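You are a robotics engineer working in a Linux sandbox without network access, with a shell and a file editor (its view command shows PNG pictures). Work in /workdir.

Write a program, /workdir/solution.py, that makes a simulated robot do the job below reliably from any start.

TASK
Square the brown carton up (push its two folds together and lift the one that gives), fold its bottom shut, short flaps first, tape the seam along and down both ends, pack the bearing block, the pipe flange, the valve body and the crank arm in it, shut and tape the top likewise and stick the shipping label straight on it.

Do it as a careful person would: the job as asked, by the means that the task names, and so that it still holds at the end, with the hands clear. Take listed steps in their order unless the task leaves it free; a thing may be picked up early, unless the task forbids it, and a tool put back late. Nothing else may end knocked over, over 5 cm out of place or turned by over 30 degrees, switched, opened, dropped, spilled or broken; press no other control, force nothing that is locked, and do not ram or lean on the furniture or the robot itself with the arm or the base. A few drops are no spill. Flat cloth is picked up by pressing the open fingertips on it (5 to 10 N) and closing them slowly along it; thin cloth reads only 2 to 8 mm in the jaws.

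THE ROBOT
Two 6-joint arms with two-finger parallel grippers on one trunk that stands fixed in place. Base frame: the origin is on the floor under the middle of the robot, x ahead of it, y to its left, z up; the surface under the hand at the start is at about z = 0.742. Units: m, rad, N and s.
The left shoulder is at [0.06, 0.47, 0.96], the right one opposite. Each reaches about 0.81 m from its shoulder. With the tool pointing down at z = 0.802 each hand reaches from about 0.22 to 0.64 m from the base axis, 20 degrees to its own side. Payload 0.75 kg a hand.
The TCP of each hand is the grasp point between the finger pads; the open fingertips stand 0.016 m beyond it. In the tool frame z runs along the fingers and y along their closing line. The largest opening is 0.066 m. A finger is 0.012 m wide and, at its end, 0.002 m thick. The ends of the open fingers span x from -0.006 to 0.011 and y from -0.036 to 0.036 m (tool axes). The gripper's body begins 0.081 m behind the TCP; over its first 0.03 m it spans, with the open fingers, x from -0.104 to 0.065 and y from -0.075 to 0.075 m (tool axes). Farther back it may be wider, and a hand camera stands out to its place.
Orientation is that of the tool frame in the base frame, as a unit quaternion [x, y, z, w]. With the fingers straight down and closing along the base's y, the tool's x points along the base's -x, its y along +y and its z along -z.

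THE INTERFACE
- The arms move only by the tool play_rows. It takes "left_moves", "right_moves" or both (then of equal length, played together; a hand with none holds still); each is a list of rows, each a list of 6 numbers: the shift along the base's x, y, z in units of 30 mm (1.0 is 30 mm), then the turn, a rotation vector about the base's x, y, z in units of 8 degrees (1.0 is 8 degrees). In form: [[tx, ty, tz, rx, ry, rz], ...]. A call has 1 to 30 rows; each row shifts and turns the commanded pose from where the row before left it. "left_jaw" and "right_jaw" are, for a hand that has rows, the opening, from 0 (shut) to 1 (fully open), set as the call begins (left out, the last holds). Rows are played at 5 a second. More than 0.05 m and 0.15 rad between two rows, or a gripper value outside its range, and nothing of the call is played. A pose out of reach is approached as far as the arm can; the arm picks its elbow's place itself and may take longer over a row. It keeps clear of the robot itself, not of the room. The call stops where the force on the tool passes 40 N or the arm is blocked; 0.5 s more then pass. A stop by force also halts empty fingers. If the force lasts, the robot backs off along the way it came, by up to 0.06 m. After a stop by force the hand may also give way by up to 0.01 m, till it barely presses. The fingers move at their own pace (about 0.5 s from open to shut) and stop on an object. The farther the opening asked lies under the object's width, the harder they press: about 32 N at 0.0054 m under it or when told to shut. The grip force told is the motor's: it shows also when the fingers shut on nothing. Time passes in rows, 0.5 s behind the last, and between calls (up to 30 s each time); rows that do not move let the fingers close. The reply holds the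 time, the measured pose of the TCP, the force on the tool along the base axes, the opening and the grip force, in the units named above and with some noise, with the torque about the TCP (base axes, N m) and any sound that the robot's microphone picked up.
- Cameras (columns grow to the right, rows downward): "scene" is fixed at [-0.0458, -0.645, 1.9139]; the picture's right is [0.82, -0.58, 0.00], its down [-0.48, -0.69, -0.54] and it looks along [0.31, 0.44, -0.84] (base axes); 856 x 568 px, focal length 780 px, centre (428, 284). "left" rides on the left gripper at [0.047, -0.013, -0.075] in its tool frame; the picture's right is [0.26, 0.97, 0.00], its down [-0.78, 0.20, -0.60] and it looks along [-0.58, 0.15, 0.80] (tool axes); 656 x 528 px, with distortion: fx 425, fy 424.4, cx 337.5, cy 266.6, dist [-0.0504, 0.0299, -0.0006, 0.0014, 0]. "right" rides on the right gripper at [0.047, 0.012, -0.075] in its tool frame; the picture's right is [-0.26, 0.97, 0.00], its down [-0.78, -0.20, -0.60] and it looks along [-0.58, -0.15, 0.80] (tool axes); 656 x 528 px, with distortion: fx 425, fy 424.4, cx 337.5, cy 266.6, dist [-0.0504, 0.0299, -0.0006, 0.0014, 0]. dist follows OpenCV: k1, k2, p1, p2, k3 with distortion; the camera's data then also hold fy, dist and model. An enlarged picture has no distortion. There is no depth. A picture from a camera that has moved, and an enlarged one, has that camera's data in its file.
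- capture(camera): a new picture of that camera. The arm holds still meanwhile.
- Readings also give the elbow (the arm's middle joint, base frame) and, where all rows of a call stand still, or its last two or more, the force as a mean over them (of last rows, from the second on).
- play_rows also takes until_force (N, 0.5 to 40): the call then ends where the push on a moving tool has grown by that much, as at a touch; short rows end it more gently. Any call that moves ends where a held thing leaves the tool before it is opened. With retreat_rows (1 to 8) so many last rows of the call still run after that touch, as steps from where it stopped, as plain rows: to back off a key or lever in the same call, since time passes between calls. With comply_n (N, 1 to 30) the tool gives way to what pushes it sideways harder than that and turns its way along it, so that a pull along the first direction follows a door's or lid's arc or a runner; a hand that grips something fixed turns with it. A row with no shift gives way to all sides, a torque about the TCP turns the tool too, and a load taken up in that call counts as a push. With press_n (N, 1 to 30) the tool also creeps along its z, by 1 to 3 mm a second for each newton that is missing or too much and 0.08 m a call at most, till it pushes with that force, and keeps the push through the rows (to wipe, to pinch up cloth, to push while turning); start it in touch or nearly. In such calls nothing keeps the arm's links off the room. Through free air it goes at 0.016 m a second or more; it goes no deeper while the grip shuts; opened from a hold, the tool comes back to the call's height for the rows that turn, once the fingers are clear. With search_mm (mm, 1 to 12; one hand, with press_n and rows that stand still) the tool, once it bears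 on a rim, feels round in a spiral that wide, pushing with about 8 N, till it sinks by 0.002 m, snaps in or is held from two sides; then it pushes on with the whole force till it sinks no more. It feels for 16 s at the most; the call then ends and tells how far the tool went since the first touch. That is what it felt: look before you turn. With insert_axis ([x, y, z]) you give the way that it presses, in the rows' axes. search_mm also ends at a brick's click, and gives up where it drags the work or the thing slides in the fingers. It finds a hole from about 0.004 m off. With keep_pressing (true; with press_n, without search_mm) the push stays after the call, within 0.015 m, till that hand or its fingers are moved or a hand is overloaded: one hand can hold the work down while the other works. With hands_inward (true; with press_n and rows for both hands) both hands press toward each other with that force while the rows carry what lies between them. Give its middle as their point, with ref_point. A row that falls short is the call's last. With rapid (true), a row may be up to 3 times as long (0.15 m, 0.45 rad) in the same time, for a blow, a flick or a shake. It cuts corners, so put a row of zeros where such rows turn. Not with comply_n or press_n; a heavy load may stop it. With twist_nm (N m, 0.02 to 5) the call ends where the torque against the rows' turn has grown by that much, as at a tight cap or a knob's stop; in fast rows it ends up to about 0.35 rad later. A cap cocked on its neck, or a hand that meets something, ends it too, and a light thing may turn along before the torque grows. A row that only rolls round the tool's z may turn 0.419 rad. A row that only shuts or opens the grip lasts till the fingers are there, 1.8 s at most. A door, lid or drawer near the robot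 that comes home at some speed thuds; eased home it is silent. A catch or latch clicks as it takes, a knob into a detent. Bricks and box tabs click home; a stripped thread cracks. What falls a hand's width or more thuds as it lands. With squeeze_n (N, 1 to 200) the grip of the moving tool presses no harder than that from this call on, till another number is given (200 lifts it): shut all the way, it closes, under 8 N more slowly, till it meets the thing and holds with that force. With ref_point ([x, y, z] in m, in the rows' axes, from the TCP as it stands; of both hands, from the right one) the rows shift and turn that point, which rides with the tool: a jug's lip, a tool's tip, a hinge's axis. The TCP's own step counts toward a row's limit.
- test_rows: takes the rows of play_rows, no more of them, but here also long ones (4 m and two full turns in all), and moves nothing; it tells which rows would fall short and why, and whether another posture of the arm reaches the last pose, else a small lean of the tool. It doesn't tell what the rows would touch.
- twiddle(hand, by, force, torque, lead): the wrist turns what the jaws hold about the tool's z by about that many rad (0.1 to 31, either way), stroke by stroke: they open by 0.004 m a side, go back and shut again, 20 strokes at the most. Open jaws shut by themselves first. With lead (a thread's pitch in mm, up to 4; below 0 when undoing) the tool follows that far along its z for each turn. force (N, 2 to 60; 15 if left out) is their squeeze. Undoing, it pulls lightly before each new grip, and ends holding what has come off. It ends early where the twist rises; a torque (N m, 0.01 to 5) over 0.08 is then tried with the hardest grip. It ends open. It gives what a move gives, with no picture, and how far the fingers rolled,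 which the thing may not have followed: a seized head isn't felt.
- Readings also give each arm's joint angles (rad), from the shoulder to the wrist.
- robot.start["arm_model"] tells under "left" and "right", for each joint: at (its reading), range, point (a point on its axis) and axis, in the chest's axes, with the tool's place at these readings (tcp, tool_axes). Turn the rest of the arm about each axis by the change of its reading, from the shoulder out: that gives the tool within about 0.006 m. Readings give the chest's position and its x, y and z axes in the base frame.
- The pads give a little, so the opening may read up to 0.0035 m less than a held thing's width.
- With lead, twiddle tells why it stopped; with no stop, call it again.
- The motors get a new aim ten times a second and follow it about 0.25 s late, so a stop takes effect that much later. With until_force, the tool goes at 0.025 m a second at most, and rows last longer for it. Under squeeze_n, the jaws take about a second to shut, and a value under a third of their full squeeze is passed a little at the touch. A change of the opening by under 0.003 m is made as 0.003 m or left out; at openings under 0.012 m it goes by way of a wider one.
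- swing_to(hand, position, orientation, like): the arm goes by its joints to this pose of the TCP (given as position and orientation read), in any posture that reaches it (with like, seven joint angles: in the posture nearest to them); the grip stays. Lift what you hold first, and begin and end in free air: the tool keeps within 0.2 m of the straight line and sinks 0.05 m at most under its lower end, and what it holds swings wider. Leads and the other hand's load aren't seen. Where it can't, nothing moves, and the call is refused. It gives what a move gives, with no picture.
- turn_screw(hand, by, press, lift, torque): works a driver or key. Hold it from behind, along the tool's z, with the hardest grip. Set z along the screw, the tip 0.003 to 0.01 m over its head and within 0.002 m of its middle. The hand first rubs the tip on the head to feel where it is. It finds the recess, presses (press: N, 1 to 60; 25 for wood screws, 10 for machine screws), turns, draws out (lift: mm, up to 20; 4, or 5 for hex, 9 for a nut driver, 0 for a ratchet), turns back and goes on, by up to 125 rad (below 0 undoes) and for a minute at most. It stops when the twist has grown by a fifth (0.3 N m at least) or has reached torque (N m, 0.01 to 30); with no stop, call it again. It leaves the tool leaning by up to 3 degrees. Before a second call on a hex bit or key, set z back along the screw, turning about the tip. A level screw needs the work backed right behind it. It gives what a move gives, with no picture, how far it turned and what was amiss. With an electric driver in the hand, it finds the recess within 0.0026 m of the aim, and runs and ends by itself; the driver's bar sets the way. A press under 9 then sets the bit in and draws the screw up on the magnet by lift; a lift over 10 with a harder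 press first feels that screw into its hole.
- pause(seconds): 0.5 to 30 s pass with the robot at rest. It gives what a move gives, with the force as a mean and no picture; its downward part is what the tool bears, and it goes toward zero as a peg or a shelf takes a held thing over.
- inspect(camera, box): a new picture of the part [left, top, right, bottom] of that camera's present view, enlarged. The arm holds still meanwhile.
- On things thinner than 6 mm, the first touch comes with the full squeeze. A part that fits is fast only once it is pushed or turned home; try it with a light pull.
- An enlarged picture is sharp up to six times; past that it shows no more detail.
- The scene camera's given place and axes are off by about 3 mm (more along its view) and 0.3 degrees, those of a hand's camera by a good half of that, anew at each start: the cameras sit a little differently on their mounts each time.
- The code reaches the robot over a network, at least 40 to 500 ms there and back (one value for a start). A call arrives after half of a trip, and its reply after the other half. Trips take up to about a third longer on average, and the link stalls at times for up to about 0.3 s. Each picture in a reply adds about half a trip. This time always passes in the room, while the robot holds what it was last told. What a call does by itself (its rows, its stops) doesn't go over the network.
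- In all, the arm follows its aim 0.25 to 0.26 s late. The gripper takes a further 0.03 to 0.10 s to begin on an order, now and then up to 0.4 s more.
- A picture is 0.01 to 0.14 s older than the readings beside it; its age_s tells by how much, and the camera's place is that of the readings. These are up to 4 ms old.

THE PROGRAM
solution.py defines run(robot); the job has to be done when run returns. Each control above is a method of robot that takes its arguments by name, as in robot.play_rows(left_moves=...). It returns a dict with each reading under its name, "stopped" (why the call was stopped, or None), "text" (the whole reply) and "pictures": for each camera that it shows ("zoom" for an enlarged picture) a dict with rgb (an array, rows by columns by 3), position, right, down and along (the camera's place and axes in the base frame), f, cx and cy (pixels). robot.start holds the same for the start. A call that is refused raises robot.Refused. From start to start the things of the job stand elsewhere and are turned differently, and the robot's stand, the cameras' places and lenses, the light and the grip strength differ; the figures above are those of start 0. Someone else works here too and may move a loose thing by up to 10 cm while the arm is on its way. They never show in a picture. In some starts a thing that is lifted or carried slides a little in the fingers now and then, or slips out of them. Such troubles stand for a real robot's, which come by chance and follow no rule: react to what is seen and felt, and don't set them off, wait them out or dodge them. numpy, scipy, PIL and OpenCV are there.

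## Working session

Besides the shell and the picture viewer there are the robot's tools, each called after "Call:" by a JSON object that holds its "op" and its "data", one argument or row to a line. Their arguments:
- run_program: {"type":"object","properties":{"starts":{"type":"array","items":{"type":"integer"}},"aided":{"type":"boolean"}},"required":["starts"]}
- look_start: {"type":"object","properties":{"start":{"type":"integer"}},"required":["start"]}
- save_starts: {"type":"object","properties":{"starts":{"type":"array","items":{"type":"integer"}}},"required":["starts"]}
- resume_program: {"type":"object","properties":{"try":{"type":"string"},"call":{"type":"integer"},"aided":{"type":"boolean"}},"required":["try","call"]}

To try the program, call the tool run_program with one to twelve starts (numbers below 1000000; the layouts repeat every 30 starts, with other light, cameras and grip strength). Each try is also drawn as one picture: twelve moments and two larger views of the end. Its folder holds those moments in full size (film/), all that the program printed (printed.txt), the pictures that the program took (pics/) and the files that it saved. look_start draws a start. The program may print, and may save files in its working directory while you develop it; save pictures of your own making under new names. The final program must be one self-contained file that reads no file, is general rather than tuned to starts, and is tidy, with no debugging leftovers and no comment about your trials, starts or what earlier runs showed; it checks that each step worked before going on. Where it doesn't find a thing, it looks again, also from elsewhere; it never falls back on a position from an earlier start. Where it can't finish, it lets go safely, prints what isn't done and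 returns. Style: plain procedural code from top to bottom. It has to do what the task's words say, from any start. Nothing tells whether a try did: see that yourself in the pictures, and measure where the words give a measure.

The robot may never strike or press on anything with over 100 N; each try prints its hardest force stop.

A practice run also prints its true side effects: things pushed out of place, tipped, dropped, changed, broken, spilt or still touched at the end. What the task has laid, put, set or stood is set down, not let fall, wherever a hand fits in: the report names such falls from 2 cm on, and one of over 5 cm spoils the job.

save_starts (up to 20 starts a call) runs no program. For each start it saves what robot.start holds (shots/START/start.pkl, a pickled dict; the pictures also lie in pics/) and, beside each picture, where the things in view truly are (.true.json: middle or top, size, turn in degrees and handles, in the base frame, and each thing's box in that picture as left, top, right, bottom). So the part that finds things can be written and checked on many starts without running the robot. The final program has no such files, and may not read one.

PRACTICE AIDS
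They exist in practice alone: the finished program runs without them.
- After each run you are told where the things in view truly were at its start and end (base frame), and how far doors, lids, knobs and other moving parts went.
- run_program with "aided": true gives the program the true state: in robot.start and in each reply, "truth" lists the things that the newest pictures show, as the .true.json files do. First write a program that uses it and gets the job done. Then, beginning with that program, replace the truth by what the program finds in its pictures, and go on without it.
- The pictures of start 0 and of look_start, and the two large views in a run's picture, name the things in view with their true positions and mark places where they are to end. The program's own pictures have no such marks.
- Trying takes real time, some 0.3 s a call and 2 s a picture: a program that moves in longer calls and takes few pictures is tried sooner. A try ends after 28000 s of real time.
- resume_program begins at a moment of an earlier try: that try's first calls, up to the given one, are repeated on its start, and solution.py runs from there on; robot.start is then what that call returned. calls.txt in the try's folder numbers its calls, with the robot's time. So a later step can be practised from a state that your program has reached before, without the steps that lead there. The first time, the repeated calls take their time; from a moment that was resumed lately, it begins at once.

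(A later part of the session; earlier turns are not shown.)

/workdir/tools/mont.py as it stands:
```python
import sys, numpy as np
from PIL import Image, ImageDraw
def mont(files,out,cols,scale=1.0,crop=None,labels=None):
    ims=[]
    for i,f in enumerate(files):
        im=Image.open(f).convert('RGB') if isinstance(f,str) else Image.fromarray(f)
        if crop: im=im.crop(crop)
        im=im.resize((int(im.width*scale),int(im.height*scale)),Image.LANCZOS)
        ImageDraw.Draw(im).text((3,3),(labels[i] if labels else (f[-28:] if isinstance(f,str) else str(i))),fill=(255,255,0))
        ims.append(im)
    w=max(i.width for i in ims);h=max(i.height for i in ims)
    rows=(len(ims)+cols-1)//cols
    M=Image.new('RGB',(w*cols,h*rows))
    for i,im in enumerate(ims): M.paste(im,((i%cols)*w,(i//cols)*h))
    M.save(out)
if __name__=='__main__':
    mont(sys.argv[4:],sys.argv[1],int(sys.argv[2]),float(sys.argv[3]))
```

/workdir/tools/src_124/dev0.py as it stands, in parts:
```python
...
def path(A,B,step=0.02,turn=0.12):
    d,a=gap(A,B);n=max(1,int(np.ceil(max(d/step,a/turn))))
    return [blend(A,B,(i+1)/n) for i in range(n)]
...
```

```bash
cd /workdir && grep -n "^def \|^# ---\|^# [A-Z]" solution.py | sed -n 1,260p | awk -F: '{printf "%s:%s  ", $1, $2} END {print ""}' | sed 's/def //g; s/([^ ]*\( [a-z_=A-Z0-9.,()\"-]*\)*//g' | cut -c1-6000
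```

```text
19:vec:unit:rot:rotvec:wrap:pose:inv:at:shifted:turned:blend:gap:axes:# ---------------------------------------------------------------- arm model  86:shoulder:ry:rz:arm_chain:arm_solutions:reach:# ---------------------------------------------------------------- pictures  137:# The calibration  146:block:tints:make_view:read_joints:project:paint:sample:ramp:colour:finger_solids:outline_samples:line_samples:edge_points:find_edges:camera_pose:fit_outlines:ground_map:robot_solids:# ---------------------------------------------------------------- the carton  429:wall_frames:flap_frame:carton_solids:# ---------------------------------------------------------------- moving  466:# The robot's trunk and shoulders, with the margin that its arms keep from them.  478:begin:read_pose:offsets:tool:tip:tip_pose:width:holds:other_hand:resume_from_here:anchor:joints_for:ease:blend_push:short_of_stretch:orders_for:follow**options)  632:move**options)  645:hull:hand_solids:clearance:best_of*ratings)  687:climb*ratings, rounds=260)  712:free_path:travel**options)  747:go**options)  751:set_jaw**options)  755:lag:settle*hands, within=0.002, tries=3)  776:feel:strongest_push:point_lag:missing_force:bear_along:rest:look:look_closely:leaning:eased:parked:lift_off*hands)  861:withdraw*hands)  871:release:back_off:attempt*args, **options)  903:# ---------------------------------------------------------------- the flat carton and the calibration  910:lying:shift_grid:best_rectangle:mean_map:flat_model:guess_flat:viewing_pose:survey_poses:out_of_sight:survey:calibrate:# ---------------------------------------------------------------- finding the carton in any stance  1031:carton_state/ 2, flaps=None)  1035:middle_frame:front_frame:box_solids:surface_points:best_place:searched:fit_carton:lookout:find_carton*guesses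, hands=HANDS, loose=:# ---------------------------------------------------------------- standing the carton on end  1121:roof_grip:standing_poses:plan_standing:stand_on_end:# ---------------------------------------------------------------- turning the carton over between two hands  1172:bearing_of:flipping_frames:inward_of:side_poses:obstacles*but)  1213:room_over_bench:plan_side:plan_turn_over:carry_between:turn_over:shift_carton:# ---------------------------------------------------------------- the other things on the bench  1297:chain:arc:ring:hole:mirrored:shape:# Each thing's frame lies on the bench under its middle. Its lines are those of its upper faces; its blocks enclose it.  1359:thing_frame:search_thing:fit_thing:overhead:spot:remember:scan:find_thing:seen_below:# ---------------------------------------------------------------- folding the upper flaps of the standing carton  1476:crease:flap_angle:with_flaps*walls)  1489:solids_without*walls)  1494:room_for:over_carton:bending_step:remembering:come_to_flaps:short_flap_axes:short_flap_steps:end_stop:plan_short_flaps:angles_up_to:crease_short_flap:fold_short_flaps:left_flap_step/ 2, off=0.0)  1623:low_on_left_flap:right_flap_step:plan_long_flaps:fold_long_flaps:hold_long_flaps:swinging_steps:swing_long_flaps:# ---------------------------------------------------------------- packing  1712:# For each part  1720:floor_frame:part_grip:packing_poses:round_about:taking_ratings:rated_grips:plan_packing:plan_sliding:slide_part:take_part:put_part:move_part:seen_in_carton:pack:# ---------------------------------------------------------------- the tape gun  1891:# The gun's frame lies in the middle of its outline  1895:# How high the hand has to pass over the carton for the hanging gun to clear it.  1897:# What the hand's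 camera sees of the held gun  1907:gun_grip:droop_of:lying_gun:within_wrist:raised_gun:slopes:fit_grip:carry_gun:let_go_of_gun:take_gun:lay_gun_down:straighten_gun:# ---------------------------------------------------------------- taping  2046:# For each face  2059:seam_frame:heard:roller_at:taping_pose:check_grip:roll_to:spot_on:bear_on:set_roller:roll_on:tape_face:round_edge:hold_beside_seam:cut_tape:lay_tape:# ---------------------------------------------------------------- looking at the tape  2236:seam_points:end_view:tape_shown:# ---------------------------------------------------------------- the label  2287:pinch_frame:label_goal:hanging_label:take_label:fit_label:lay_label:let_go_of_label:press_label:seen_label:fetch_label:stick_label:# ---------------------------------------------------------------- squaring up  2432:# Tilt, bearing of the fingers and bearing of their closing line, as the left hand turns out of the rising wall's way.  2436:wedge_point:wedge:wedge_pose:upper_fold:turn_poses:stop_pose:lifting_pose:squaring_grips:squeeze_folds:spare:slide_onto_fold:break_open:raise_walls:overbend:push_square:lying_box:front_place:squaring_ratings:drag_flat:square_up
```

```bash
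cd /workdir && cat src/parts.py
```

```text
from flaps import *

# ---------------------------------------------------------------- packing

FLOOR_Z = MAT_Z + 2 * BOARD
# For each part: where the fingertips take it, its width there, the degrees between its pairs of faces (0 where it is round),
# and its quarter of the carton's floor.
HOLDS = {"bearing block": (vec(0, -0.001, 0.011), 0.039, 90, vec(-1, -1)),
         "pipe flange": (vec(0, 0, 0.014), 0.029, 0, vec(1, 1)),
         "valve body": (vec(0, 0, 0.015), 0.036, 180, vec(-1, 1)),
         "crank arm": (vec(-0.0305, 0, 0.008), 0.029, 0, vec(1, -1))}


def floor_frame(box):
    """Frame on the carton's floor: x along it, away from the robot, and z up."""
    return pose((*box["place"][:2], FLOOR_Z), rz(box["place"][2] - np.pi / 2))


def part_grip(name, twist, pitch):
    return tip_pose(HOLDS[name][0], rz(twist) @ ry(pitch) @ axes(-EZ, EY))


def packing_poses(name, box, x):
    """The tool in the part's frame and the part in the carton, for a twist and pitch of the grip and a place, turn and tilt."""
    twist, pitch, u, v, turn, *tilt = x
    placed = pose((u, v, 0), rot((*tilt, 0)) @ rz(turn))
    lowest = at(placed, SHAPES[name]["solids"])[..., 2].min()
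    return part_grip(name, twist, pitch), floor_frame(box) @ shifted(placed, -lowest * EZ)


def round_about(S, name, slack=0.0):
    return np.concatenate([obstacles(S, name), box_solids(S["box"]), ROBOT_BODY - slack * EX])


def taking_ratings(name, frame, others, twist, pitch):
    """How much room the hand has with this grip on the lying part, and how well the arm reaches it with its wrist bent."""
    hand, grip, size = SHAPES[name]["hand"], part_grip(name, twist, pitch), HOLDS[name][1]
    way = [frame @ grip @ pose(-back * EZ) for back in (0.0, 0.07)]
    bend = min((q[4] for T in way for q in arm_solutions(hand, T)), default=0.0)
    return [room_for(way[0], others, size + 0.015) / 0.006, room_for(grip, SHAPES[name]["solids"], size + 0.008) / 0.005 + 0.5,
            min(ease(hand, way)[0] / 0.5, (bend - 9 * DEG) / 0.2), (26 * DEG - abs(pitch)) / 0.1]


def rated_grips(name, frame, others, degrees):
    return {(twist, pitch): min(taking_ratings(name, frame, others, twist, pitch))
            for twist in np.arange(0, 360, HOLDS[name][2] or degrees) * DEG for pitch in (0, -0.25, 0.25)}


def plan_packing(S, name, box):
    """The grip and the part's frame in the carton."""
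    hand, solids, carton = SHAPES[name]["hand"], SHAPES[name]["solids"], box_solids(box)
    _, size, facets, quarter = HOLDS[name]
    inside = np.concatenate([carton[np.ptp(carton[..., 2], axis=1) > 0.02]] + [S["solids"][other] for other in S["packed"]])
    frame, others = S["things"][name], round_about(S, name)

    def in_quarter(x):
        corners = at(inv(floor_frame(box)) @ packing_poses(name, box, x)[1], solids).reshape(-1, 3)[:, :2] * quarter
        return [*(corners.min(0) + 0.003) / 0.006, *(vec(LENGTH, WIDTH) / 2 - corners.max(0)) / 0.008, (16 * DEG - np.hypot(*x[5:])) / 0.07]

    def placing(x):
        grip, placed = packing_poses(name, box, x)
        return [ease(hand, [placed @ grip, shifted(placed @ grip, 0.11 * EZ)])[0] / 0.45,
                room_for(placed @ grip, inside, size + 0.008) / 0.007, clearance(at(placed, solids), inside) / 0.007]

    scores = rated_grips(name, frame, others, 30)
    starts = [vec(*grip, *(quarter * (0.046, 0.031)), turn, 0.15 * quarter[1], 0) for turn in (0, np.pi)
              for grip, score in scores.items() if score >= min(0.0, max(scores.values()))]
    x = climb(starts, (0.15 * (facets == 0), 0.08, 0.004, 0.003, 0.08, 0.05, 0.05), in_quarter, lambda x: taking_ratings(name, frame, others, *x[:2]), placing)
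    note("pack plan", name, x[:2] / DEG, x[2:4] * 1000, x[4:] / DEG, np.round(in_quarter(x), 1), np.round(taking_ratings(name, frame, others, *x[:2]), 1), np.round(placing(x), 1))
    return packing_poses(name, box, x)


def plan_sliding(S, name):
    """The tool with its shut fingertips on a part's bore, and the shift that takes the part to the freest place nearby."""
    hand, frame, others = SHAPES[name]["hand"], S["things"][name], round_about(S, name)
    solids, bore = S["solids"][name], at(frame, (*HOLDS[name][0][:2], SHAPES[name]["solids"][..., 2].max() - 0.002))
    poses = [tip_pose(bore, leaning(tilt * DEG, towards * DEG, (towards + back) * DEG)) for tilt in (0, 15, 28) for towards in range(0, 360, 30) for back in (0, 180)]
    T = best_of(poses, lambda T: ease(hand, [T])[0] / 0.5, lambda T: room_for(T, others) / 0.012)[0]
    shifts = [length * rz(towards * DEG)[:, 0] for length in (0.035, 0.05, 0.07) for towards in range(0, 360, 20)]
    shift = best_of(shifts, lambda d: (solids[..., 0].min() + d[0] - S["mat"][0] + BENCH_EDGE) / 0.015, lambda d: ease(hand, [shifted(T, d)])[0] / 0.5,
                    lambda d: min(min(clearance(solids + s * d, others), room_for(shifted(T, s * d), others)) / 0.01 for s in (1, 0.5)),
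                    lambda d: sorted(rated_grips(name, shifted(frame, d), others, 60).values())[-3] / 0.8)[0]
    note("slide", name, T[:3, 2], room_for(T, others), shift * 1000)
    return T, shift


def slide_part(S, name):
    hand, (T, shift) = SHAPES[name]["hand"], plan_sliding(S, name)
    travel(S, **{hand: shifted(T, -0.07 * T[:3, 2])}, floor=0.84, jaws={hand: 0.0})
    go(S, hand, shifted(T, -0.015 * T[:3, 2]), step=0.015)
    settle(S, hand)
    bear_along(S, {hand: [(shifted(T, s * shift), 3 * s * unit(shift) - 5 * EZ) for s in np.linspace(0, 1, 5)]}, most=2.5, step=0.005)
    peek(S, "slid")
    withdraw(S, hand)
    remember(S, name, shifted(S["things"][name], shift))


def take_part(S, name, grip):
    """Close the jaws on a part and lift it."""
    hand, size, T = SHAPES[name]["hand"], HOLDS[name][1], S["things"][name] @ grip
    travel(S, **{hand: shifted(T, -0.07 * T[:3, 2])}, floor=0.84, jaws={hand: size + 0.015})
    go(S, hand, shifted(T, -0.035 * T[:3, 2]), step=0.015)
    settle(S, hand)
    frame = seen_below(S, name)
    if frame is None:
        raise Trouble("the %s has been moved" % name)
    T = frame @ grip
    go(S, hand, T, step=0.012)
    settle(S, hand, tries=2)
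    set_jaw(S, hand, 0.0, 5)
    S["taken"][hand] = (T, size)
    if holds(S, hand, size):
        S["load"][hand] = (TIP, 1.5)
        go(S, hand, shifted(T, 0.05 * EZ), step=0.012)
    note("lifted", lag(S, hand) * 1000, width(S, hand))
    if not holds(S, hand, size):
        release(S, hand, size + 0.015)
        raise Trouble("the %s isn't in the jaws" % name)


def put_part(S, name, T):
    """Lower the held part into the carton till it stands, and let go."""
    hand, size = SHAPES[name]["hand"], HOLDS[name][1]
    above = eased(hand, shifted(T, 0.205 * EZ))
    go(S, hand, eased(hand, shifted(S["aim"][hand], 0.06 * EZ)))
    travel(S, **{hand: above}, floor=0.97)
    settle(S, hand, within=0.004, tries=1)
    for height, step in ((0.11, 0.025), (0.045, 0.02), (0.010, 0.012)):
        go(S, hand, shifted(T, height * EZ), step=step)
        settle(S, hand, tries=2)
    feel(S, hand, -EZ, 0.02, step=0.003, behind=0.003)
    note("set down", (tool(S, hand)[:3, 3] - T[:3, 3]) * 1000, lag(S, hand) * 1000, width(S, hand))
    release(S, hand, size + 0.008)
    go(S, hand, shifted(T, 0.03 * EZ), step=0.01)
    go(S, hand, [shifted(T, 0.11 * EZ), above])


def move_part(S, name):
    hand = SHAPES[name]["hand"]
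    travel(S, **{other_hand(hand): parked(other_hand(hand))}, floor=0.98)
    for slides in range(3):
        find_thing(S, name, 0.24)
        grip, placed = plan_packing(S, name, S["box"])
        if room_for(S["things"][name] @ grip, round_about(S, name, 0.003), HOLDS[name][1] + 0.015) > 0.001 * (1 - slides):
            break
        slide_part(S, name)
    else:
        raise Trouble("the fingers have no room round the %s" % name)
    take_part(S, name, grip)
    put_part(S, name, placed @ grip)


def seen_in_carton(S, name):
    """The frame of a part on the carton's floor, looked for from over the opening, or None."""
    hand, floor = SHAPES[name]["hand"], floor_frame(S["box"])
    target, bearing = at(floor, (*HOLDS[name][3] * (0.03, 0.02), 0.02)), bearing_of(floor[:3, 3] - shoulder(hand))
    poses = [viewing_pose(hand, target, 0.33, leaning(tilt * DEG, bearing + towards * DEG, bearing + (90 + swing) * DEG))
             for tilt in (0, 10, 20, 30) for towards in range(0, 360, 45) for swing in (0, -30, 30, -60, 60)]
    for place in (vec(0, 0), HOLDS[name][3] * (0.04, 0.02), HOLDS[name][3] * (-0.04, -0.02)):
        T = best_of(poses, lambda T: 1.3 - np.linalg.norm(at(inv(floor) @ T, HAND_CAMERA)[:2] - place) / 0.08, lambda T: ease(hand, [T])[0] / 0.3)[0]
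        travel(S, **{hand: T, other_hand(hand): parked(other_hand(hand))}, floor=0.96, jaws={hand: JAW})
        rest(S)
        note("over", at(inv(floor) @ T, HAND_CAMERA))
        frame = spot(S, look(S, hand), name, floor[:3, 3], 0.12, FLOOR_Z)
        if frame is not None:
            return frame
    return None


def pack(S, name):
    for _ in range(4):
        attempt(S, move_part, name)
        find_carton(S, S["box"], loose=UPPER_FLAPS)
        frame = seen_in_carton(S, name)
        if frame is not None:
            note("packed", name, at(inv(floor_frame(S["box"])), frame[:3, 3]) * 1000)
            remember(S, name, frame)
            S["packed"].append(name)
            return
    raise Trouble("the %s isn't in the carton" % name)
```

```bash
cd /workdir && P=runs/125_start5016/pics && python3 tools/mont.py /tmp/m5016.png 4 0.5 $P/500_left.png $P/504_right.png $P/509_right.png $P/537_right.png $P/541_right.png $P/579_right.png $P/583_right.png $P/614_right.png && sed -n 470,505p runs/125_start5016/calls.txt | tr '\n' ';'; echo; echo; sed -n 465,495p runs/125_start5011/calls.txt | tr '\n' ';'
```

```text
470 746.1 s play_rows;471 748.5 s play_rows;472 749.9 s play_rows;473 750.7 s play_rows;474 752.1 s play_rows;475 753.3 s play_rows;476 754.1 s play_rows;477 754.9 s play_rows;478 755.7 s play_rows;479 756.6 s play_rows;480 757.4 s play_rows;481 759.1 s play_rows;482 760.8 s play_rows;483 761.8 s play_rows;484 764.2 s play_rows;485 765.0 s swing_to;486 765.8 s swing_to;487 770.0 s play_rows;488 771.1 s pause;489 771.2 s capture;490 771.3 s capture;491 771.5 s inspect;492 775.7 s play_rows;493 776.8 s pause;494 776.9 s capture;495 780.5 s play_rows;496 783.0 s play_rows;497 784.1 s pause;498 784.2 s capture;499 786.6 s play_rows;500 787.8 s play_rows;501 788.9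 s pause;502 788.9 s capture;503 790.2 s play_rows;504 792.0 s play_rows;505 793.6 s play_rows;

465 709.7 s play_rows;466 713.0 s play_rows;467 714.4 s play_rows;468 715.1 s play_rows;469 716.6 s play_rows;470 717.8 s play_rows;471 718.5 s play_rows;472 719.3 s play_rows;473 720.1 s play_rows;474 720.9 s play_rows;475 721.6 s play_rows;476 722.8 s play_rows;477 724.2 s play_rows;478 725.9 s play_rows;479 730.5 s play_rows;480 731.6 s pause;481 731.6 s capture;482 731.8 s capture;483 731.9 s inspect;484 736.2 s play_rows;485 737.3 s pause;486 737.3 s capture;487 740.8 s play_rows;488 742.8 s play_rows;489 743.8 s pause;490 743.9 s capture;491 750.0 s play_rows;492 751.2 s play_rows;493 752.2 s pause;494 752.3 s capture;495 753.5 s play_rows;
```

View /tmp/m5016.png

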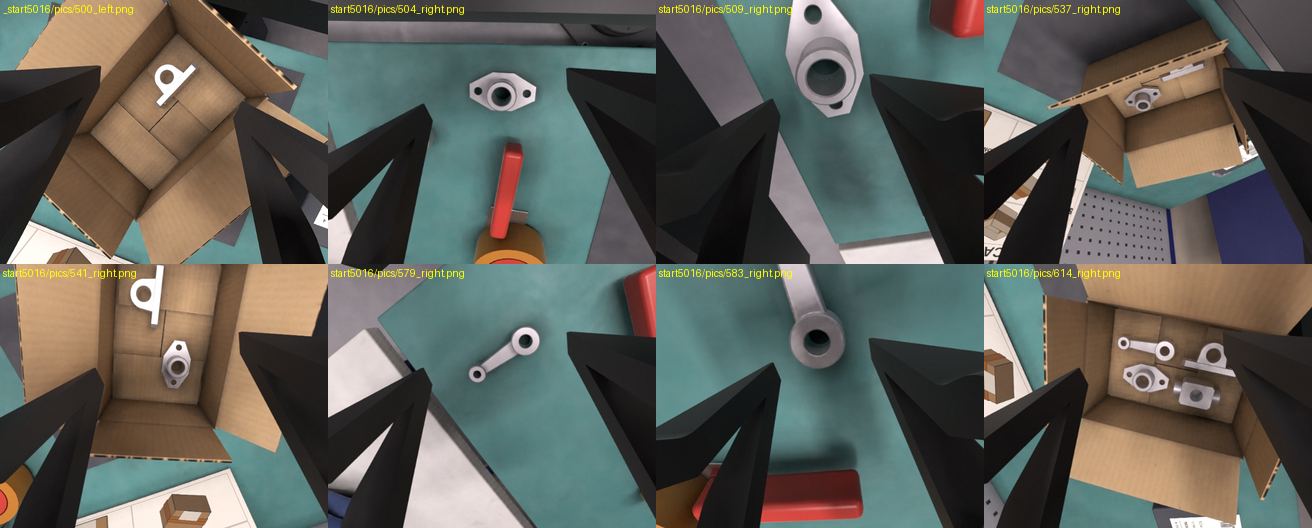

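```bash
cd /workdir && cat > tools/final_check.py <<'EOF'
import sys, glob, os, re
sys.path.insert(0,'tools')
from mont import mont
run=sys.argv[1]
dirs=sorted(glob.glob('runs/%s_start*'%run))
def seq(d):
    out=[]
    for f in sorted(glob.glob(d+'/pics/*.png'),key=lambda f:int(os.path.basename(f).split('_')[0])):
        out.append((f,os.path.basename(f).split('_')[1][0].upper()))
    return out
inside=[];bottom=[];top=[];label=[];lab=[]
for d in dirs:
    s=seq(d); kinds=''.join(k for _,k in s)
    n=d.split('start')[1]; lab.append(n)
    packs=[m for m in re.finditer('LRZLRRLRZR',kinds)]
    inside.append(s[packs[-1].end()-1][0])
    tapes=[m for m in re.finditer('R{6,}LRZRL',kinds)]
    print(n,kinds[-70:],len(packs),len(tapes))
    bottom+= [s[tapes[0].end()-2][0],s[tapes[0].end()-1][0]]
    top+= [s[tapes[-1].end()-2][0],s[tapes[-1].end()-1][0]]
    label.append(s[-1][0])
mont(inside,'/tmp/inside.png',4,0.5,labels=lab)
mont(bottom,'/tmp/bottom.png',6,0.36,labels=[n for n in lab for _ in 'ab'])
mont(top,'/tmp/top.png',6,0.36,labels=[n for n in lab for _ in 'ab'])
mont(label,'/tmp/label.png',4,0.5,labels=lab)
EOF
python3 tools/final_check.py 125
```

```text
5010 RRLRZRLLRZLRZLRZLLLRZLRRLRZRLLLRZLRRLRZRLRZLRZRZRRRRRRRRRLRZRLLRZRLRZR 2 2
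5011 RLRZRLLRZLRZLRZLLLRZLRRLRZRLLLRZLRRLRZRLRZLRZRZRRRRRRRRRRLRZRLLRZRLRZR 2 2
5013 RLRZRLLRZLRZLRZLLLRZLRRLRZRLLLRZLRRLRZRLRZLRZRZRRRRRRRRRRLRZRLLRZRLRZR 2 2
5015 RRLRZRLLRZLRZLRZLLLRZLRRLRZRLLLRZLRRLRZRLRZLRZRZRRRRRRRRRLRZRLLRZRLRZR 2 2
5016 RRLRZRLLRZLRZLRZLLLRZLRRLRZRLLLRZLRRLRZRLRZLRZRZRRRRRRRRRLRZRLLRZRLRZR 2 2
5018 LRZRLLRZLRZLRZLLLRZLRRLRZRLLLRZLRRLRZRLRZLRZRZRRRRRRRRRRRLRZRLLRZRLRZR 2 2
5019 RRLRZRLLRZLRZLRZLLLRZLRRLRZRLLLRZLRRLRZRLRZLRZRZRRRRRRRRRLRZRLLRZRLRZR 2 2
5021 RLRZRLLRZLRZLRZLLLRZLRRLRZRLLLRZLRRLRZRLRZLRZRZRRRRRRRRRRLRZRLLRZRLRZR 2 2
5028 RRLRZRLLRZLRZLRZLLLRZLRRLRZRLLLRZLRRLRZRLRZLRZRZRRRRRRRRRLRZRLLRZRLRZR 2 2
5030 RRLRZRLLRZLRZLRZLLLRZLRRLRZRLLLRZLRRLRZRLRZLRZRZRRRRRRRRRLRZRLLRZRLRZR 2 2
5031 RRLRZRLLRZLRZLRZLLLRZLRRLRZRLLLRZLRRLRZRLRZLRZRZRRRRRRRRRLRZRLLRZRLRZR 2 2
5039 RRLRZRLLRZLRZLRZLLLRZLRRLRZRLLLRZLRRLRZRLRZLRZRZRRRRRRRRRLRZRLLRZRLRZR 2 2
```

View /tmp/inside.png

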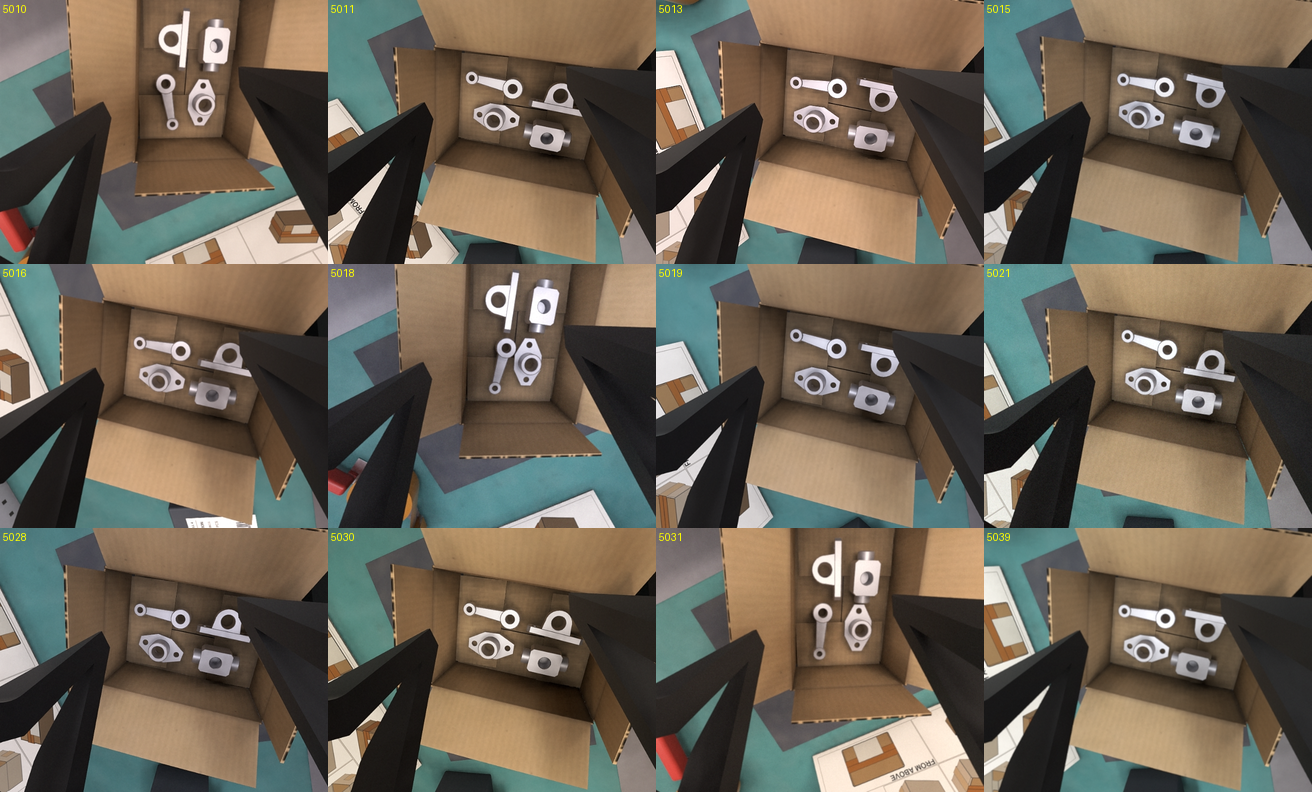

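View /tmp/bottom.png

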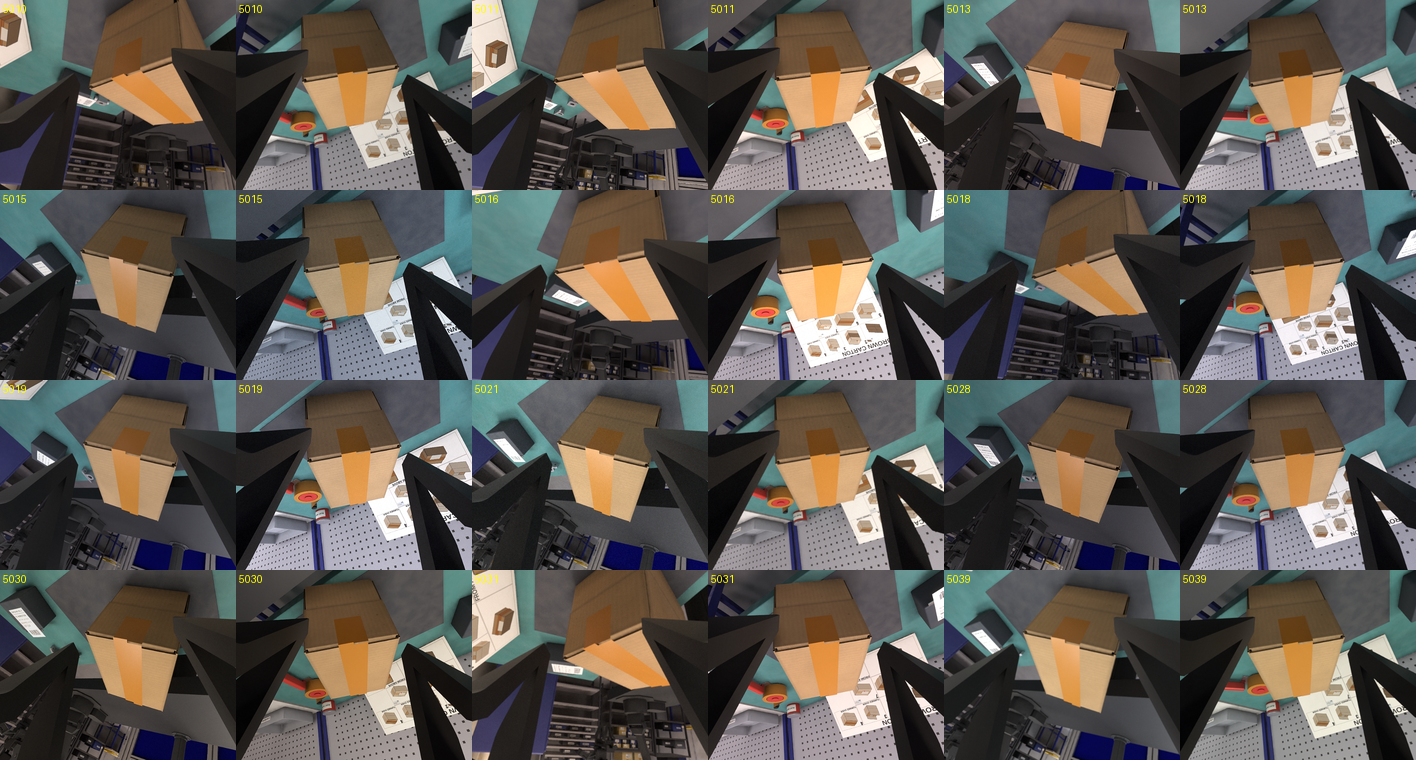

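View /tmp/top.png

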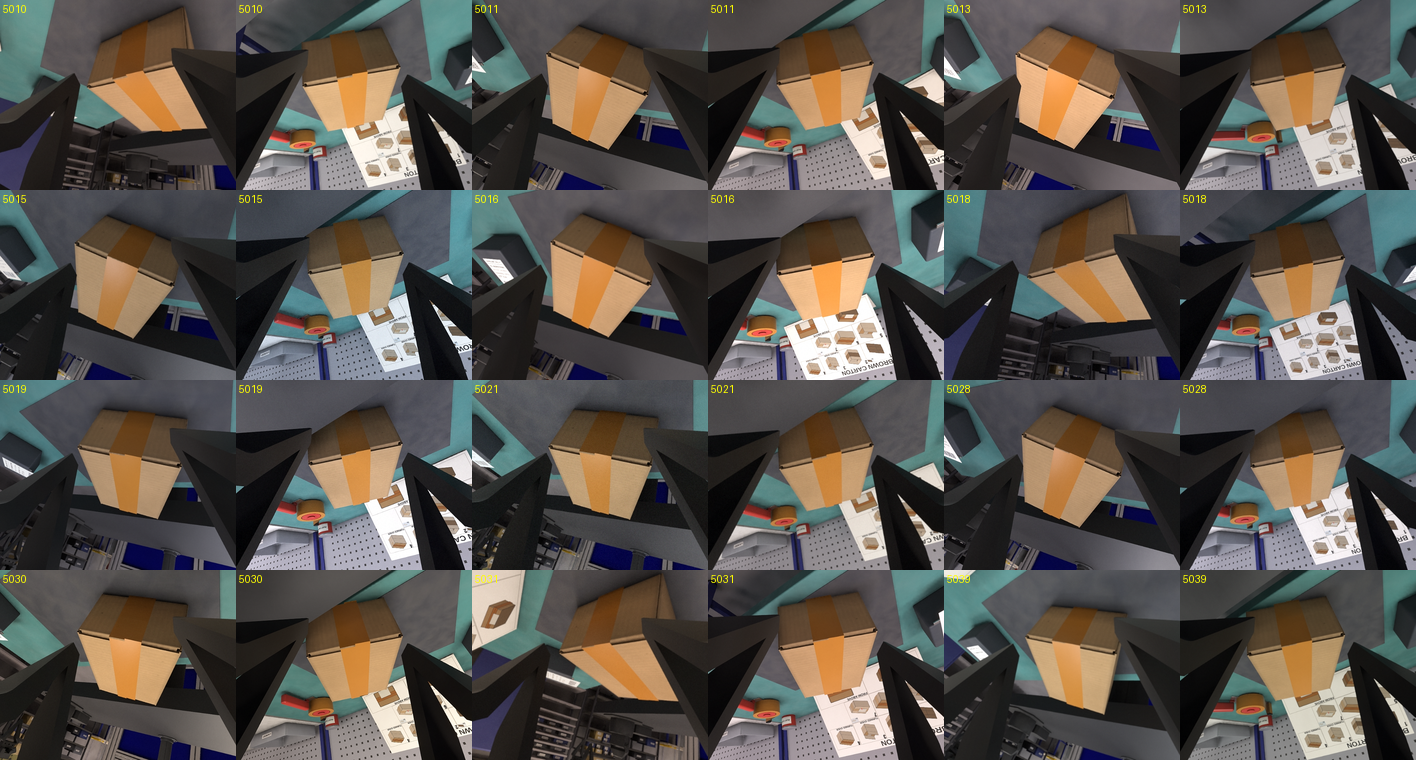

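View /tmp/label.png

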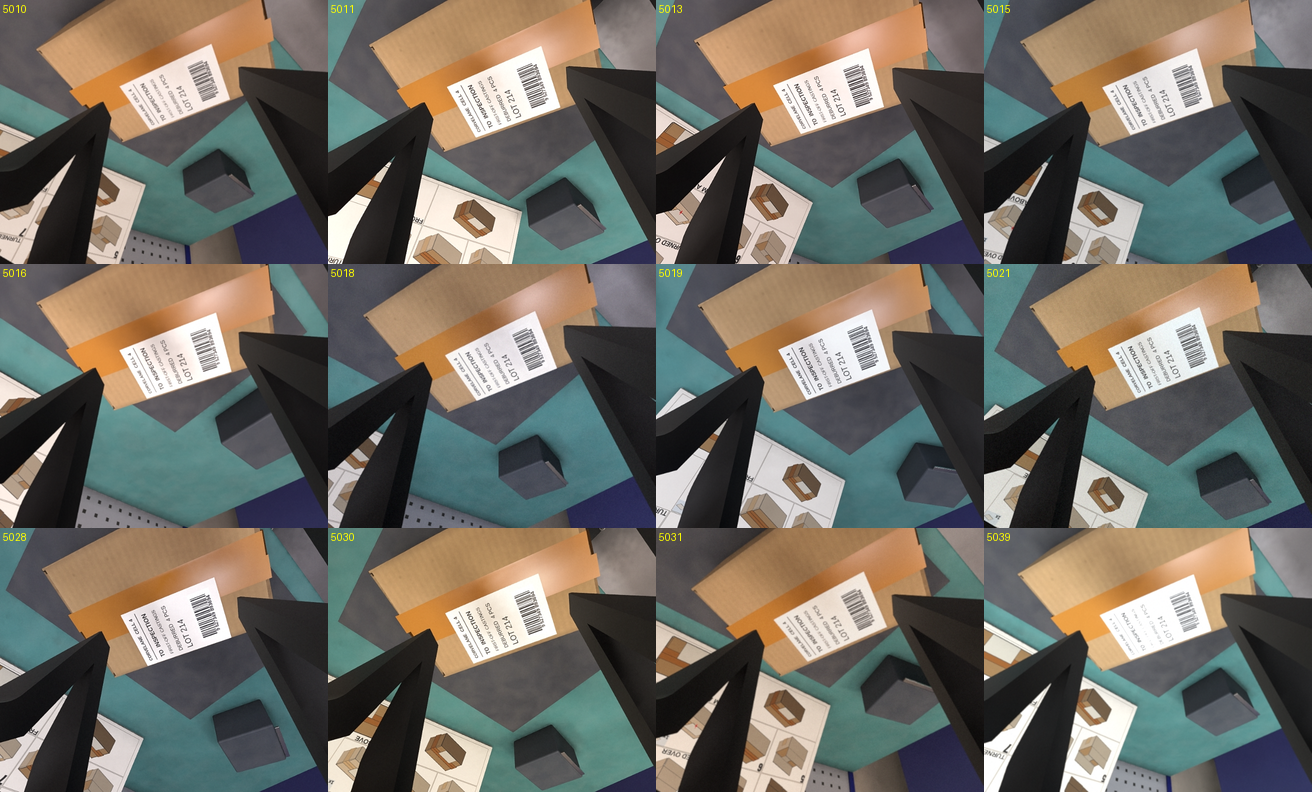

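```bash
cd /workdir && ls runs | sed 's/.*start//' | sort -n | uniq | tr '\n' ' '; echo; ls shots | sort -n | tr '\n' ' ' | tail -c 600; echo; df -h /workdir | tail -1
```

```text
0 1 2 3 6 7 8 14 19 30 32 33 34 45 51 52 54 62 63 64 65 66 67 68 69 70 71 72 73 74 76 77 78 79 80 81 82 83 85 86 87 88 89 91 93 94 95 97 105 107 110 111 114 115 118 120 122 124 126 127 128 129 130 131 132 133 134 135 136 138 139 141 142 143 144 146 147 149 1000 1012 1032 1037 1052 1065 1069 1076 1093 5010 5011 5013 5015 5016 5018 5019 5021 5028 5030 5031 5039 
0 1 2 3 4 5 6 7 8 9 10 11 12 13 14 15 16 17 18 19 20 21 22 23 24 25 26 27 28 29 1000 1001 1002 1003 1004 1005 1006 1007 1008 1009 1010 1011 1012 1013 1014 1015 1016 1017 1018 1019 1020 1021 1022 1023 1024 1025 1026 1027 1028 1029 1030 1031 1032 1033 1034 1035 1036 1037 1038 1039 1040 1041 1042 1043 1044 1045 1046 1047 1048 1049 1050 1051 1052 1053 1054 1055 1056 1057 1058 1059 1060 1061 1062 1063 1064 1065 1066 1067 1068 1069 1070 1071 1072 1073 1074 1075 1076 1077 1078 1079 1080 1081 1082 1083 1084 1085 1086 1087 1088 1089 1090 1091 1092 1093 1094 1095 1096 1097 1098 1099 
/dev/vda        252G   14G   68G  17% /
```

Call:
{"op": "run_program", "data": {
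  "starts": [6002,6004,6007,6010,6012,6013,6014,6015,6016,6017,6019,6022],
  "aided": false
}}

```text
start 6002: the program ran to its end; ended at 1500 s after 890 calls; force stops 1, the hardest at 47 N; side effects: none; picture: runs/126_start6002/film.png
truly, at the start (base frame, m): brown carton middle [0.43, 0.025, 0.744], turned -90.0 degrees; bearing block middle [0.435, 0.369, 0.754], turned -28.0 degrees; brown carton inside top [0.385, 0.025, 0.82], turned -90.0 degrees; pipe flange middle [0.273, -0.281, 0.757], turned -61.0 degrees; valve body middle [0.286, 0.367, 0.757], turned -24.0 degrees; crank arm middle [0.311, -0.532, 0.752], turned -16.0 degrees; shipping label middle [0.45, 0.26, 0.815], turned -90.0 degrees; label feeder middle [0.476, 0.26, 0.777], turned -90.0 degrees; brown carton left wall middle [0.43, 0.06, 0.75], turned to 2.0 degrees (shut 90.0, open 0.0); brown carton left bottom flap middle [0.345, 0.06, 0.75], turned to 0.0 degrees (shut 90.0, open 0.0); brown carton left top flap middle [0.515, 0.06, 0.75], turned to 0.0 degrees (shut 90.0, open 0.0); brown carton front bottom flap middle [0.341, 0.025, 0.744], turned to 0.0 degrees (shut 90.0, open 0.0); brown carton back bottom flap middle [0.341, -0.125, 0.753], turned to 0.0 degrees (shut 90.0, open 0.0); brown carton front top flap middle [0.519, 0.025, 0.744], turned to 0.0 degrees (shut 90.0, open 0.0); brown carton back wall middle [0.43, -0.125, 0.753], turned to 178.0 degrees (shut 90.0, open 0.0); brown carton back top flap middle [0.519, -0.125, 0.753], turned to 0.0 degrees (shut 90.0, open 0.0)
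truly, at the end (base frame, m): brown carton middle [0.385, 0.044, 0.794], turned -26.0 degrees; shipping label middle [0.367, 0.006, 0.847], turned -116.0 degrees; label feeder middle [0.476, 0.259, 0.777], turned -90.0 degrees; red tape gun middle [0.522, -0.387, 0.769], turned -9.0 degrees; brown carton back wall middle [0.323, -0.097, 0.794], turned to 92.5 degrees (shut 90.0, open 0.0); brown carton back top flap middle [0.34, -0.062, 0.845], turned to 89.8 degrees (shut 90.0, open 0.0); brown carton right top flap middle [0.42, -0.06, 0.841], turned to 90.0 degrees (shut 90.0, open 0.0); brown carton left top flap middle [0.288, 0.007, 0.841], turned to 90.0 degrees (shut 90.0, open 0.0); brown carton right wall middle [0.455, -0.075, 0.794], turned to 87.5 degrees (shut 90.0, open 0.0); brown carton left wall middle [0.253, 0.023, 0.794], turned to 87.5 degrees (shut 90.0, open 0.0); brown carton front top flap middle [0.368, 0.01, 0.845], turned to 90.3 degrees (shut 90.0, open 0.0)
truly, parts that move: brown carton left wall turns from 90 (shut) to 0 (open) degrees: 2 at the start, 2 to 135 on the way, 87.5 at the end; brown carton left bottom flap turns from 90 (shut) to 0 (open) degrees: 0 at the start, 0 to 142.1 on the way, 89.7 at the end; brown carton left top flap turns from 90 (shut) to 0 (open) degrees: 0 at the start, 0 to 138.7 on the way, 90 at the end; brown carton front bottom flap turns from 90 (shut) to 0 (open) degrees: 0 at the start, 0 to 90.3 on the way, 90 at the end; brown carton back bottom flap turns from 90 (shut) to 0 (open) degrees: 0 at the start, -0.5 to 90.3 on the way, 90 at the end; brown carton front top flap turns from 90 (shut) to 0 (open) degrees: 0 at the start, -84.3 to 90.3 on the way, 90.3 at the end; brown carton back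 wall turns from 90 (shut) to 0 (open) degrees: 178 at the start, 45 to 178 on the way, 92.5 at the end; brown carton back top flap turns from 90 (shut) to 0 (open) degrees: 0 at the start, -81.2 to 90.3 on the way, 89.8 at the end
the arms were stopped in row 13 (left hand): the force on the tool passed its limit at 47 N (the readings are from after the stop); the commanded pose is now the measured one
The carton is packed, taped and labelled.

start 6004: the program ran to its end; ended at 1439 s after 797 calls; force stops 0; side effects: none; picture: runs/126_start6004/film.png
truly, at the start (base frame, m): brown carton middle [0.369, 0.056, 0.744], turned -82.0 degrees; bearing block middle [0.286, 0.263, 0.754], turned 142.0 degrees; brown carton inside top [0.325, 0.051, 0.82], turned -82.0 degrees; valve body middle [0.288, 0.428, 0.757], turned 72.0 degrees; crank arm middle [0.245, -0.459, 0.752], turned 70.0 degrees; shipping label middle [0.469, 0.303, 0.815], turned -69.0 degrees; brown carton back wall middle [0.389, -0.092, 0.753], turned to 178.0 degrees (shut 90.0, open 0.0); brown carton back bottom flap middle [0.301, -0.104, 0.753], turned to 0.0 degrees (shut 90.0, open 0.0); brown carton back top flap middle [0.477, -0.08, 0.753], turned to 0.0 degrees (shut 90.0, open 0.0); brown carton front bottom flap middle [0.281, 0.045, 0.744], turned to 0.0 degrees (shut 90.0, open 0.0); brown carton left bottom flap middle [0.28, 0.08, 0.75], turned to 0.0 degrees (shut 90.0, open 0.0); brown carton left wall middle [0.365, 0.091, 0.75], turned to 2.0 degrees (shut 90.0, open 0.0); label feeder middle [0.493, 0.312, 0.777], turned -69.0 degrees; brown carton left top flap middle [0.449, 0.103, 0.75], turned to 0.0 degrees (shut 90.0, open 0.0);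 brown carton front top flap middle [0.457, 0.068, 0.744], turned to 0.0 degrees (shut 90.0, open 0.0); red tape gun middle [0.464, -0.369, 0.769], turned 20.0 degrees
truly, at the end (base frame, m): brown carton middle [0.381, 0.051, 0.794], turned -28.0 degrees; shipping label middle [0.366, 0.015, 0.847], turned -118.0 degrees; red tape gun middle [0.461, -0.362, 0.769], turned 31.0 degrees; label feeder middle [0.493, 0.312, 0.777], turned -69.0 degrees; brown carton back wall middle [0.315, -0.088, 0.794], turned to 92.4 degrees (shut 90.0, open 0.0); brown carton back top flap middle [0.333, -0.054, 0.845], turned to 89.6 degrees (shut 90.0, open 0.0); brown carton right top flap middle [0.413, -0.054, 0.841], turned to 90.0 degrees (shut 90.0, open 0.0); brown carton left top flap middle [0.284, 0.017, 0.841], turned to 90.0 degrees (shut 90.0, open 0.0); brown carton left wall middle [0.249, 0.033, 0.794], turned to 87.6 degrees (shut 90.0, open 0.0); brown carton front top flap middle [0.363, 0.017, 0.845], turned to 90.3 degrees (shut 90.0, open 0.0); brown carton right wall middle [0.447, -0.071, 0.794], turned to 87.6 degrees (shut 90.0, open 0.0)
truly, parts that move: brown carton back wall turns from 90 (shut) to 0 (open) degrees: 178 at the start, 45 to 178 on the way, 92.4 at the end; brown carton back bottom flap turns from 90 (shut) to 0 (open) degrees: 0 at the start, 0 to 90.4 on the way, 90 at the end; brown carton back top flap turns from 90 (shut) to 0 (open) degrees: 0 at the start, -80.3 to 90.3 on the way, 89.6 at the end; brown carton front bottom flap turns from 90 (shut) to 0 (open) degrees: 0 at the start, 0 to 90.3 on the way, 90 at the end; brown carton left bottom flap turns from 90 (shut) to 0 (open) degrees: 0 at the start, 0 to 155.1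 on the way, 89.7 at the end; brown carton left wall turns from 90 (shut) to 0 (open) degrees: 2 at the start, 2 to 135 on the way, 87.6 at the end; brown carton left top flap turns from 90 (shut) to 0 (open) degrees: 0 at the start, 0 to 140.7 on the way, 90 at the end; brown carton front top flap turns from 90 (shut) to 0 (open) degrees: 0 at the start, -81.4 to 90.3 on the way, 90.3 at the end
The carton is packed, taped and labelled.

start 6007: the program ran to its end; ended at 1478 s after 951 calls; force stops 0; side effects: none; picture: runs/126_start6007/film.png
truly, at the start (base frame, m): brown carton middle [0.488, 0.025, 0.744], turned -101.0 degrees; bearing block middle [0.414, 0.215, 0.754], turned -1.0 degrees; brown carton inside top [0.444, 0.034, 0.82], turned -101.0 degrees; pipe flange middle [0.358, -0.292, 0.757], turned 63.0 degrees; valve body middle [0.463, 0.406, 0.757], turned 124.0 degrees; crank arm middle [0.371, -0.409, 0.752], turned -62.0 degrees; shipping label middle [0.511, 0.274, 0.815], turned -88.0 degrees; brown carton back bottom flap middle [0.373, -0.106, 0.753], turned to 0.0 degrees (shut 90.0, open 0.0); brown carton right bottom flap middle [0.371, -0.141, 0.746], turned to -0.0 degrees (shut 90.0, open 0.0); brown carton back wall middle [0.46, -0.122, 0.753], turned to 178.0 degrees (shut 90.0, open 0.0); brown carton right wall middle [0.454, -0.157, 0.746], turned to 2.0 degrees (shut 90.0, open 0.0); brown carton front bottom flap middle [0.401, 0.042, 0.744], turned to 0.0 degrees (shut 90.0, open 0.0); brown carton left bottom flap middle [0.411, 0.076, 0.75], turned to 0.0 degrees (shut 90.0, open 0.0); brown carton left wall middle [0.495, 0.06, 0.75], turned to 2.0 degrees (shut 90.0, open 0.0);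 label feeder middle [0.537, 0.275, 0.777], turned -88.0 degrees; brown carton back top flap middle [0.548, -0.138, 0.753], turned to 0.0 degrees (shut 90.0, open 0.0)
truly, at the end (base frame, m): brown carton middle [0.43, 0.016, 0.794], turned -29.0 degrees; shipping label middle [0.415, -0.021, 0.847], turned -118.0 degrees; brown carton back wall middle [0.361, -0.122, 0.794], turned to 92.0 degrees (shut 90.0, open 0.0); brown carton back top flap middle [0.38, -0.088, 0.845], turned to 89.7 degrees (shut 90.0, open 0.0); label feeder middle [0.537, 0.275, 0.777], turned -88.0 degrees; brown carton right top flap middle [0.46, -0.089, 0.841], turned to 90.0 degrees (shut 90.0, open 0.0); red tape gun middle [0.579, -0.391, 0.769], turned 26.0 degrees; brown carton left top flap middle [0.332, -0.017, 0.841], turned to 90.0 degrees (shut 90.0, open 0.0); brown carton right wall middle [0.494, -0.107, 0.794], turned to 88.0 degrees (shut 90.0, open 0.0); brown carton front top flap middle [0.412, -0.018, 0.845], turned to 90.3 degrees (shut 90.0, open 0.0)
truly, parts that move: brown carton back bottom flap turns from 90 (shut) to 0 (open) degrees: 0 at the start, -0.5 to 90.3 on the way, 90 at the end; brown carton right bottom flap turns from 90 (shut) to 0 (open) degrees: -0 at the start, -0 to 146.1 on the way, 89.7 at the end; brown carton back wall turns from 90 (shut) to 0 (open) degrees: 178 at the start, 45 to 178 on the way, 92 at the end; brown carton right wall turns from 90 (shut) to 0 (open) degrees: 2 at the start, 2 to 135 on the way, 88 at the end; brown carton front bottom flap turns from 90 (shut) to 0 (open) degrees: 0 at the start, -0.1 to 90.3 on the way, 90 at the end; brown carton left bottom flap turns from 90 (shut) to 0 (open) degrees: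 0 at the start, 0 to 146.7 on the way, 89.7 at the end; brown carton left wall turns from 90 (shut) to 0 (open) degrees: 2 at the start, 2 to 135 on the way, 88 at the end; brown carton back top flap turns from 90 (shut) to 0 (open) degrees: 0 at the start, -81.4 to 90.3 on the way, 89.7 at the end
the tape doesn't come off the roll
The carton is packed, taped and labelled.

start 6010: the program ran to its end; ended at 1452 s after 817 calls; force stops 0; side effects: none; picture: runs/126_start6010/film.png
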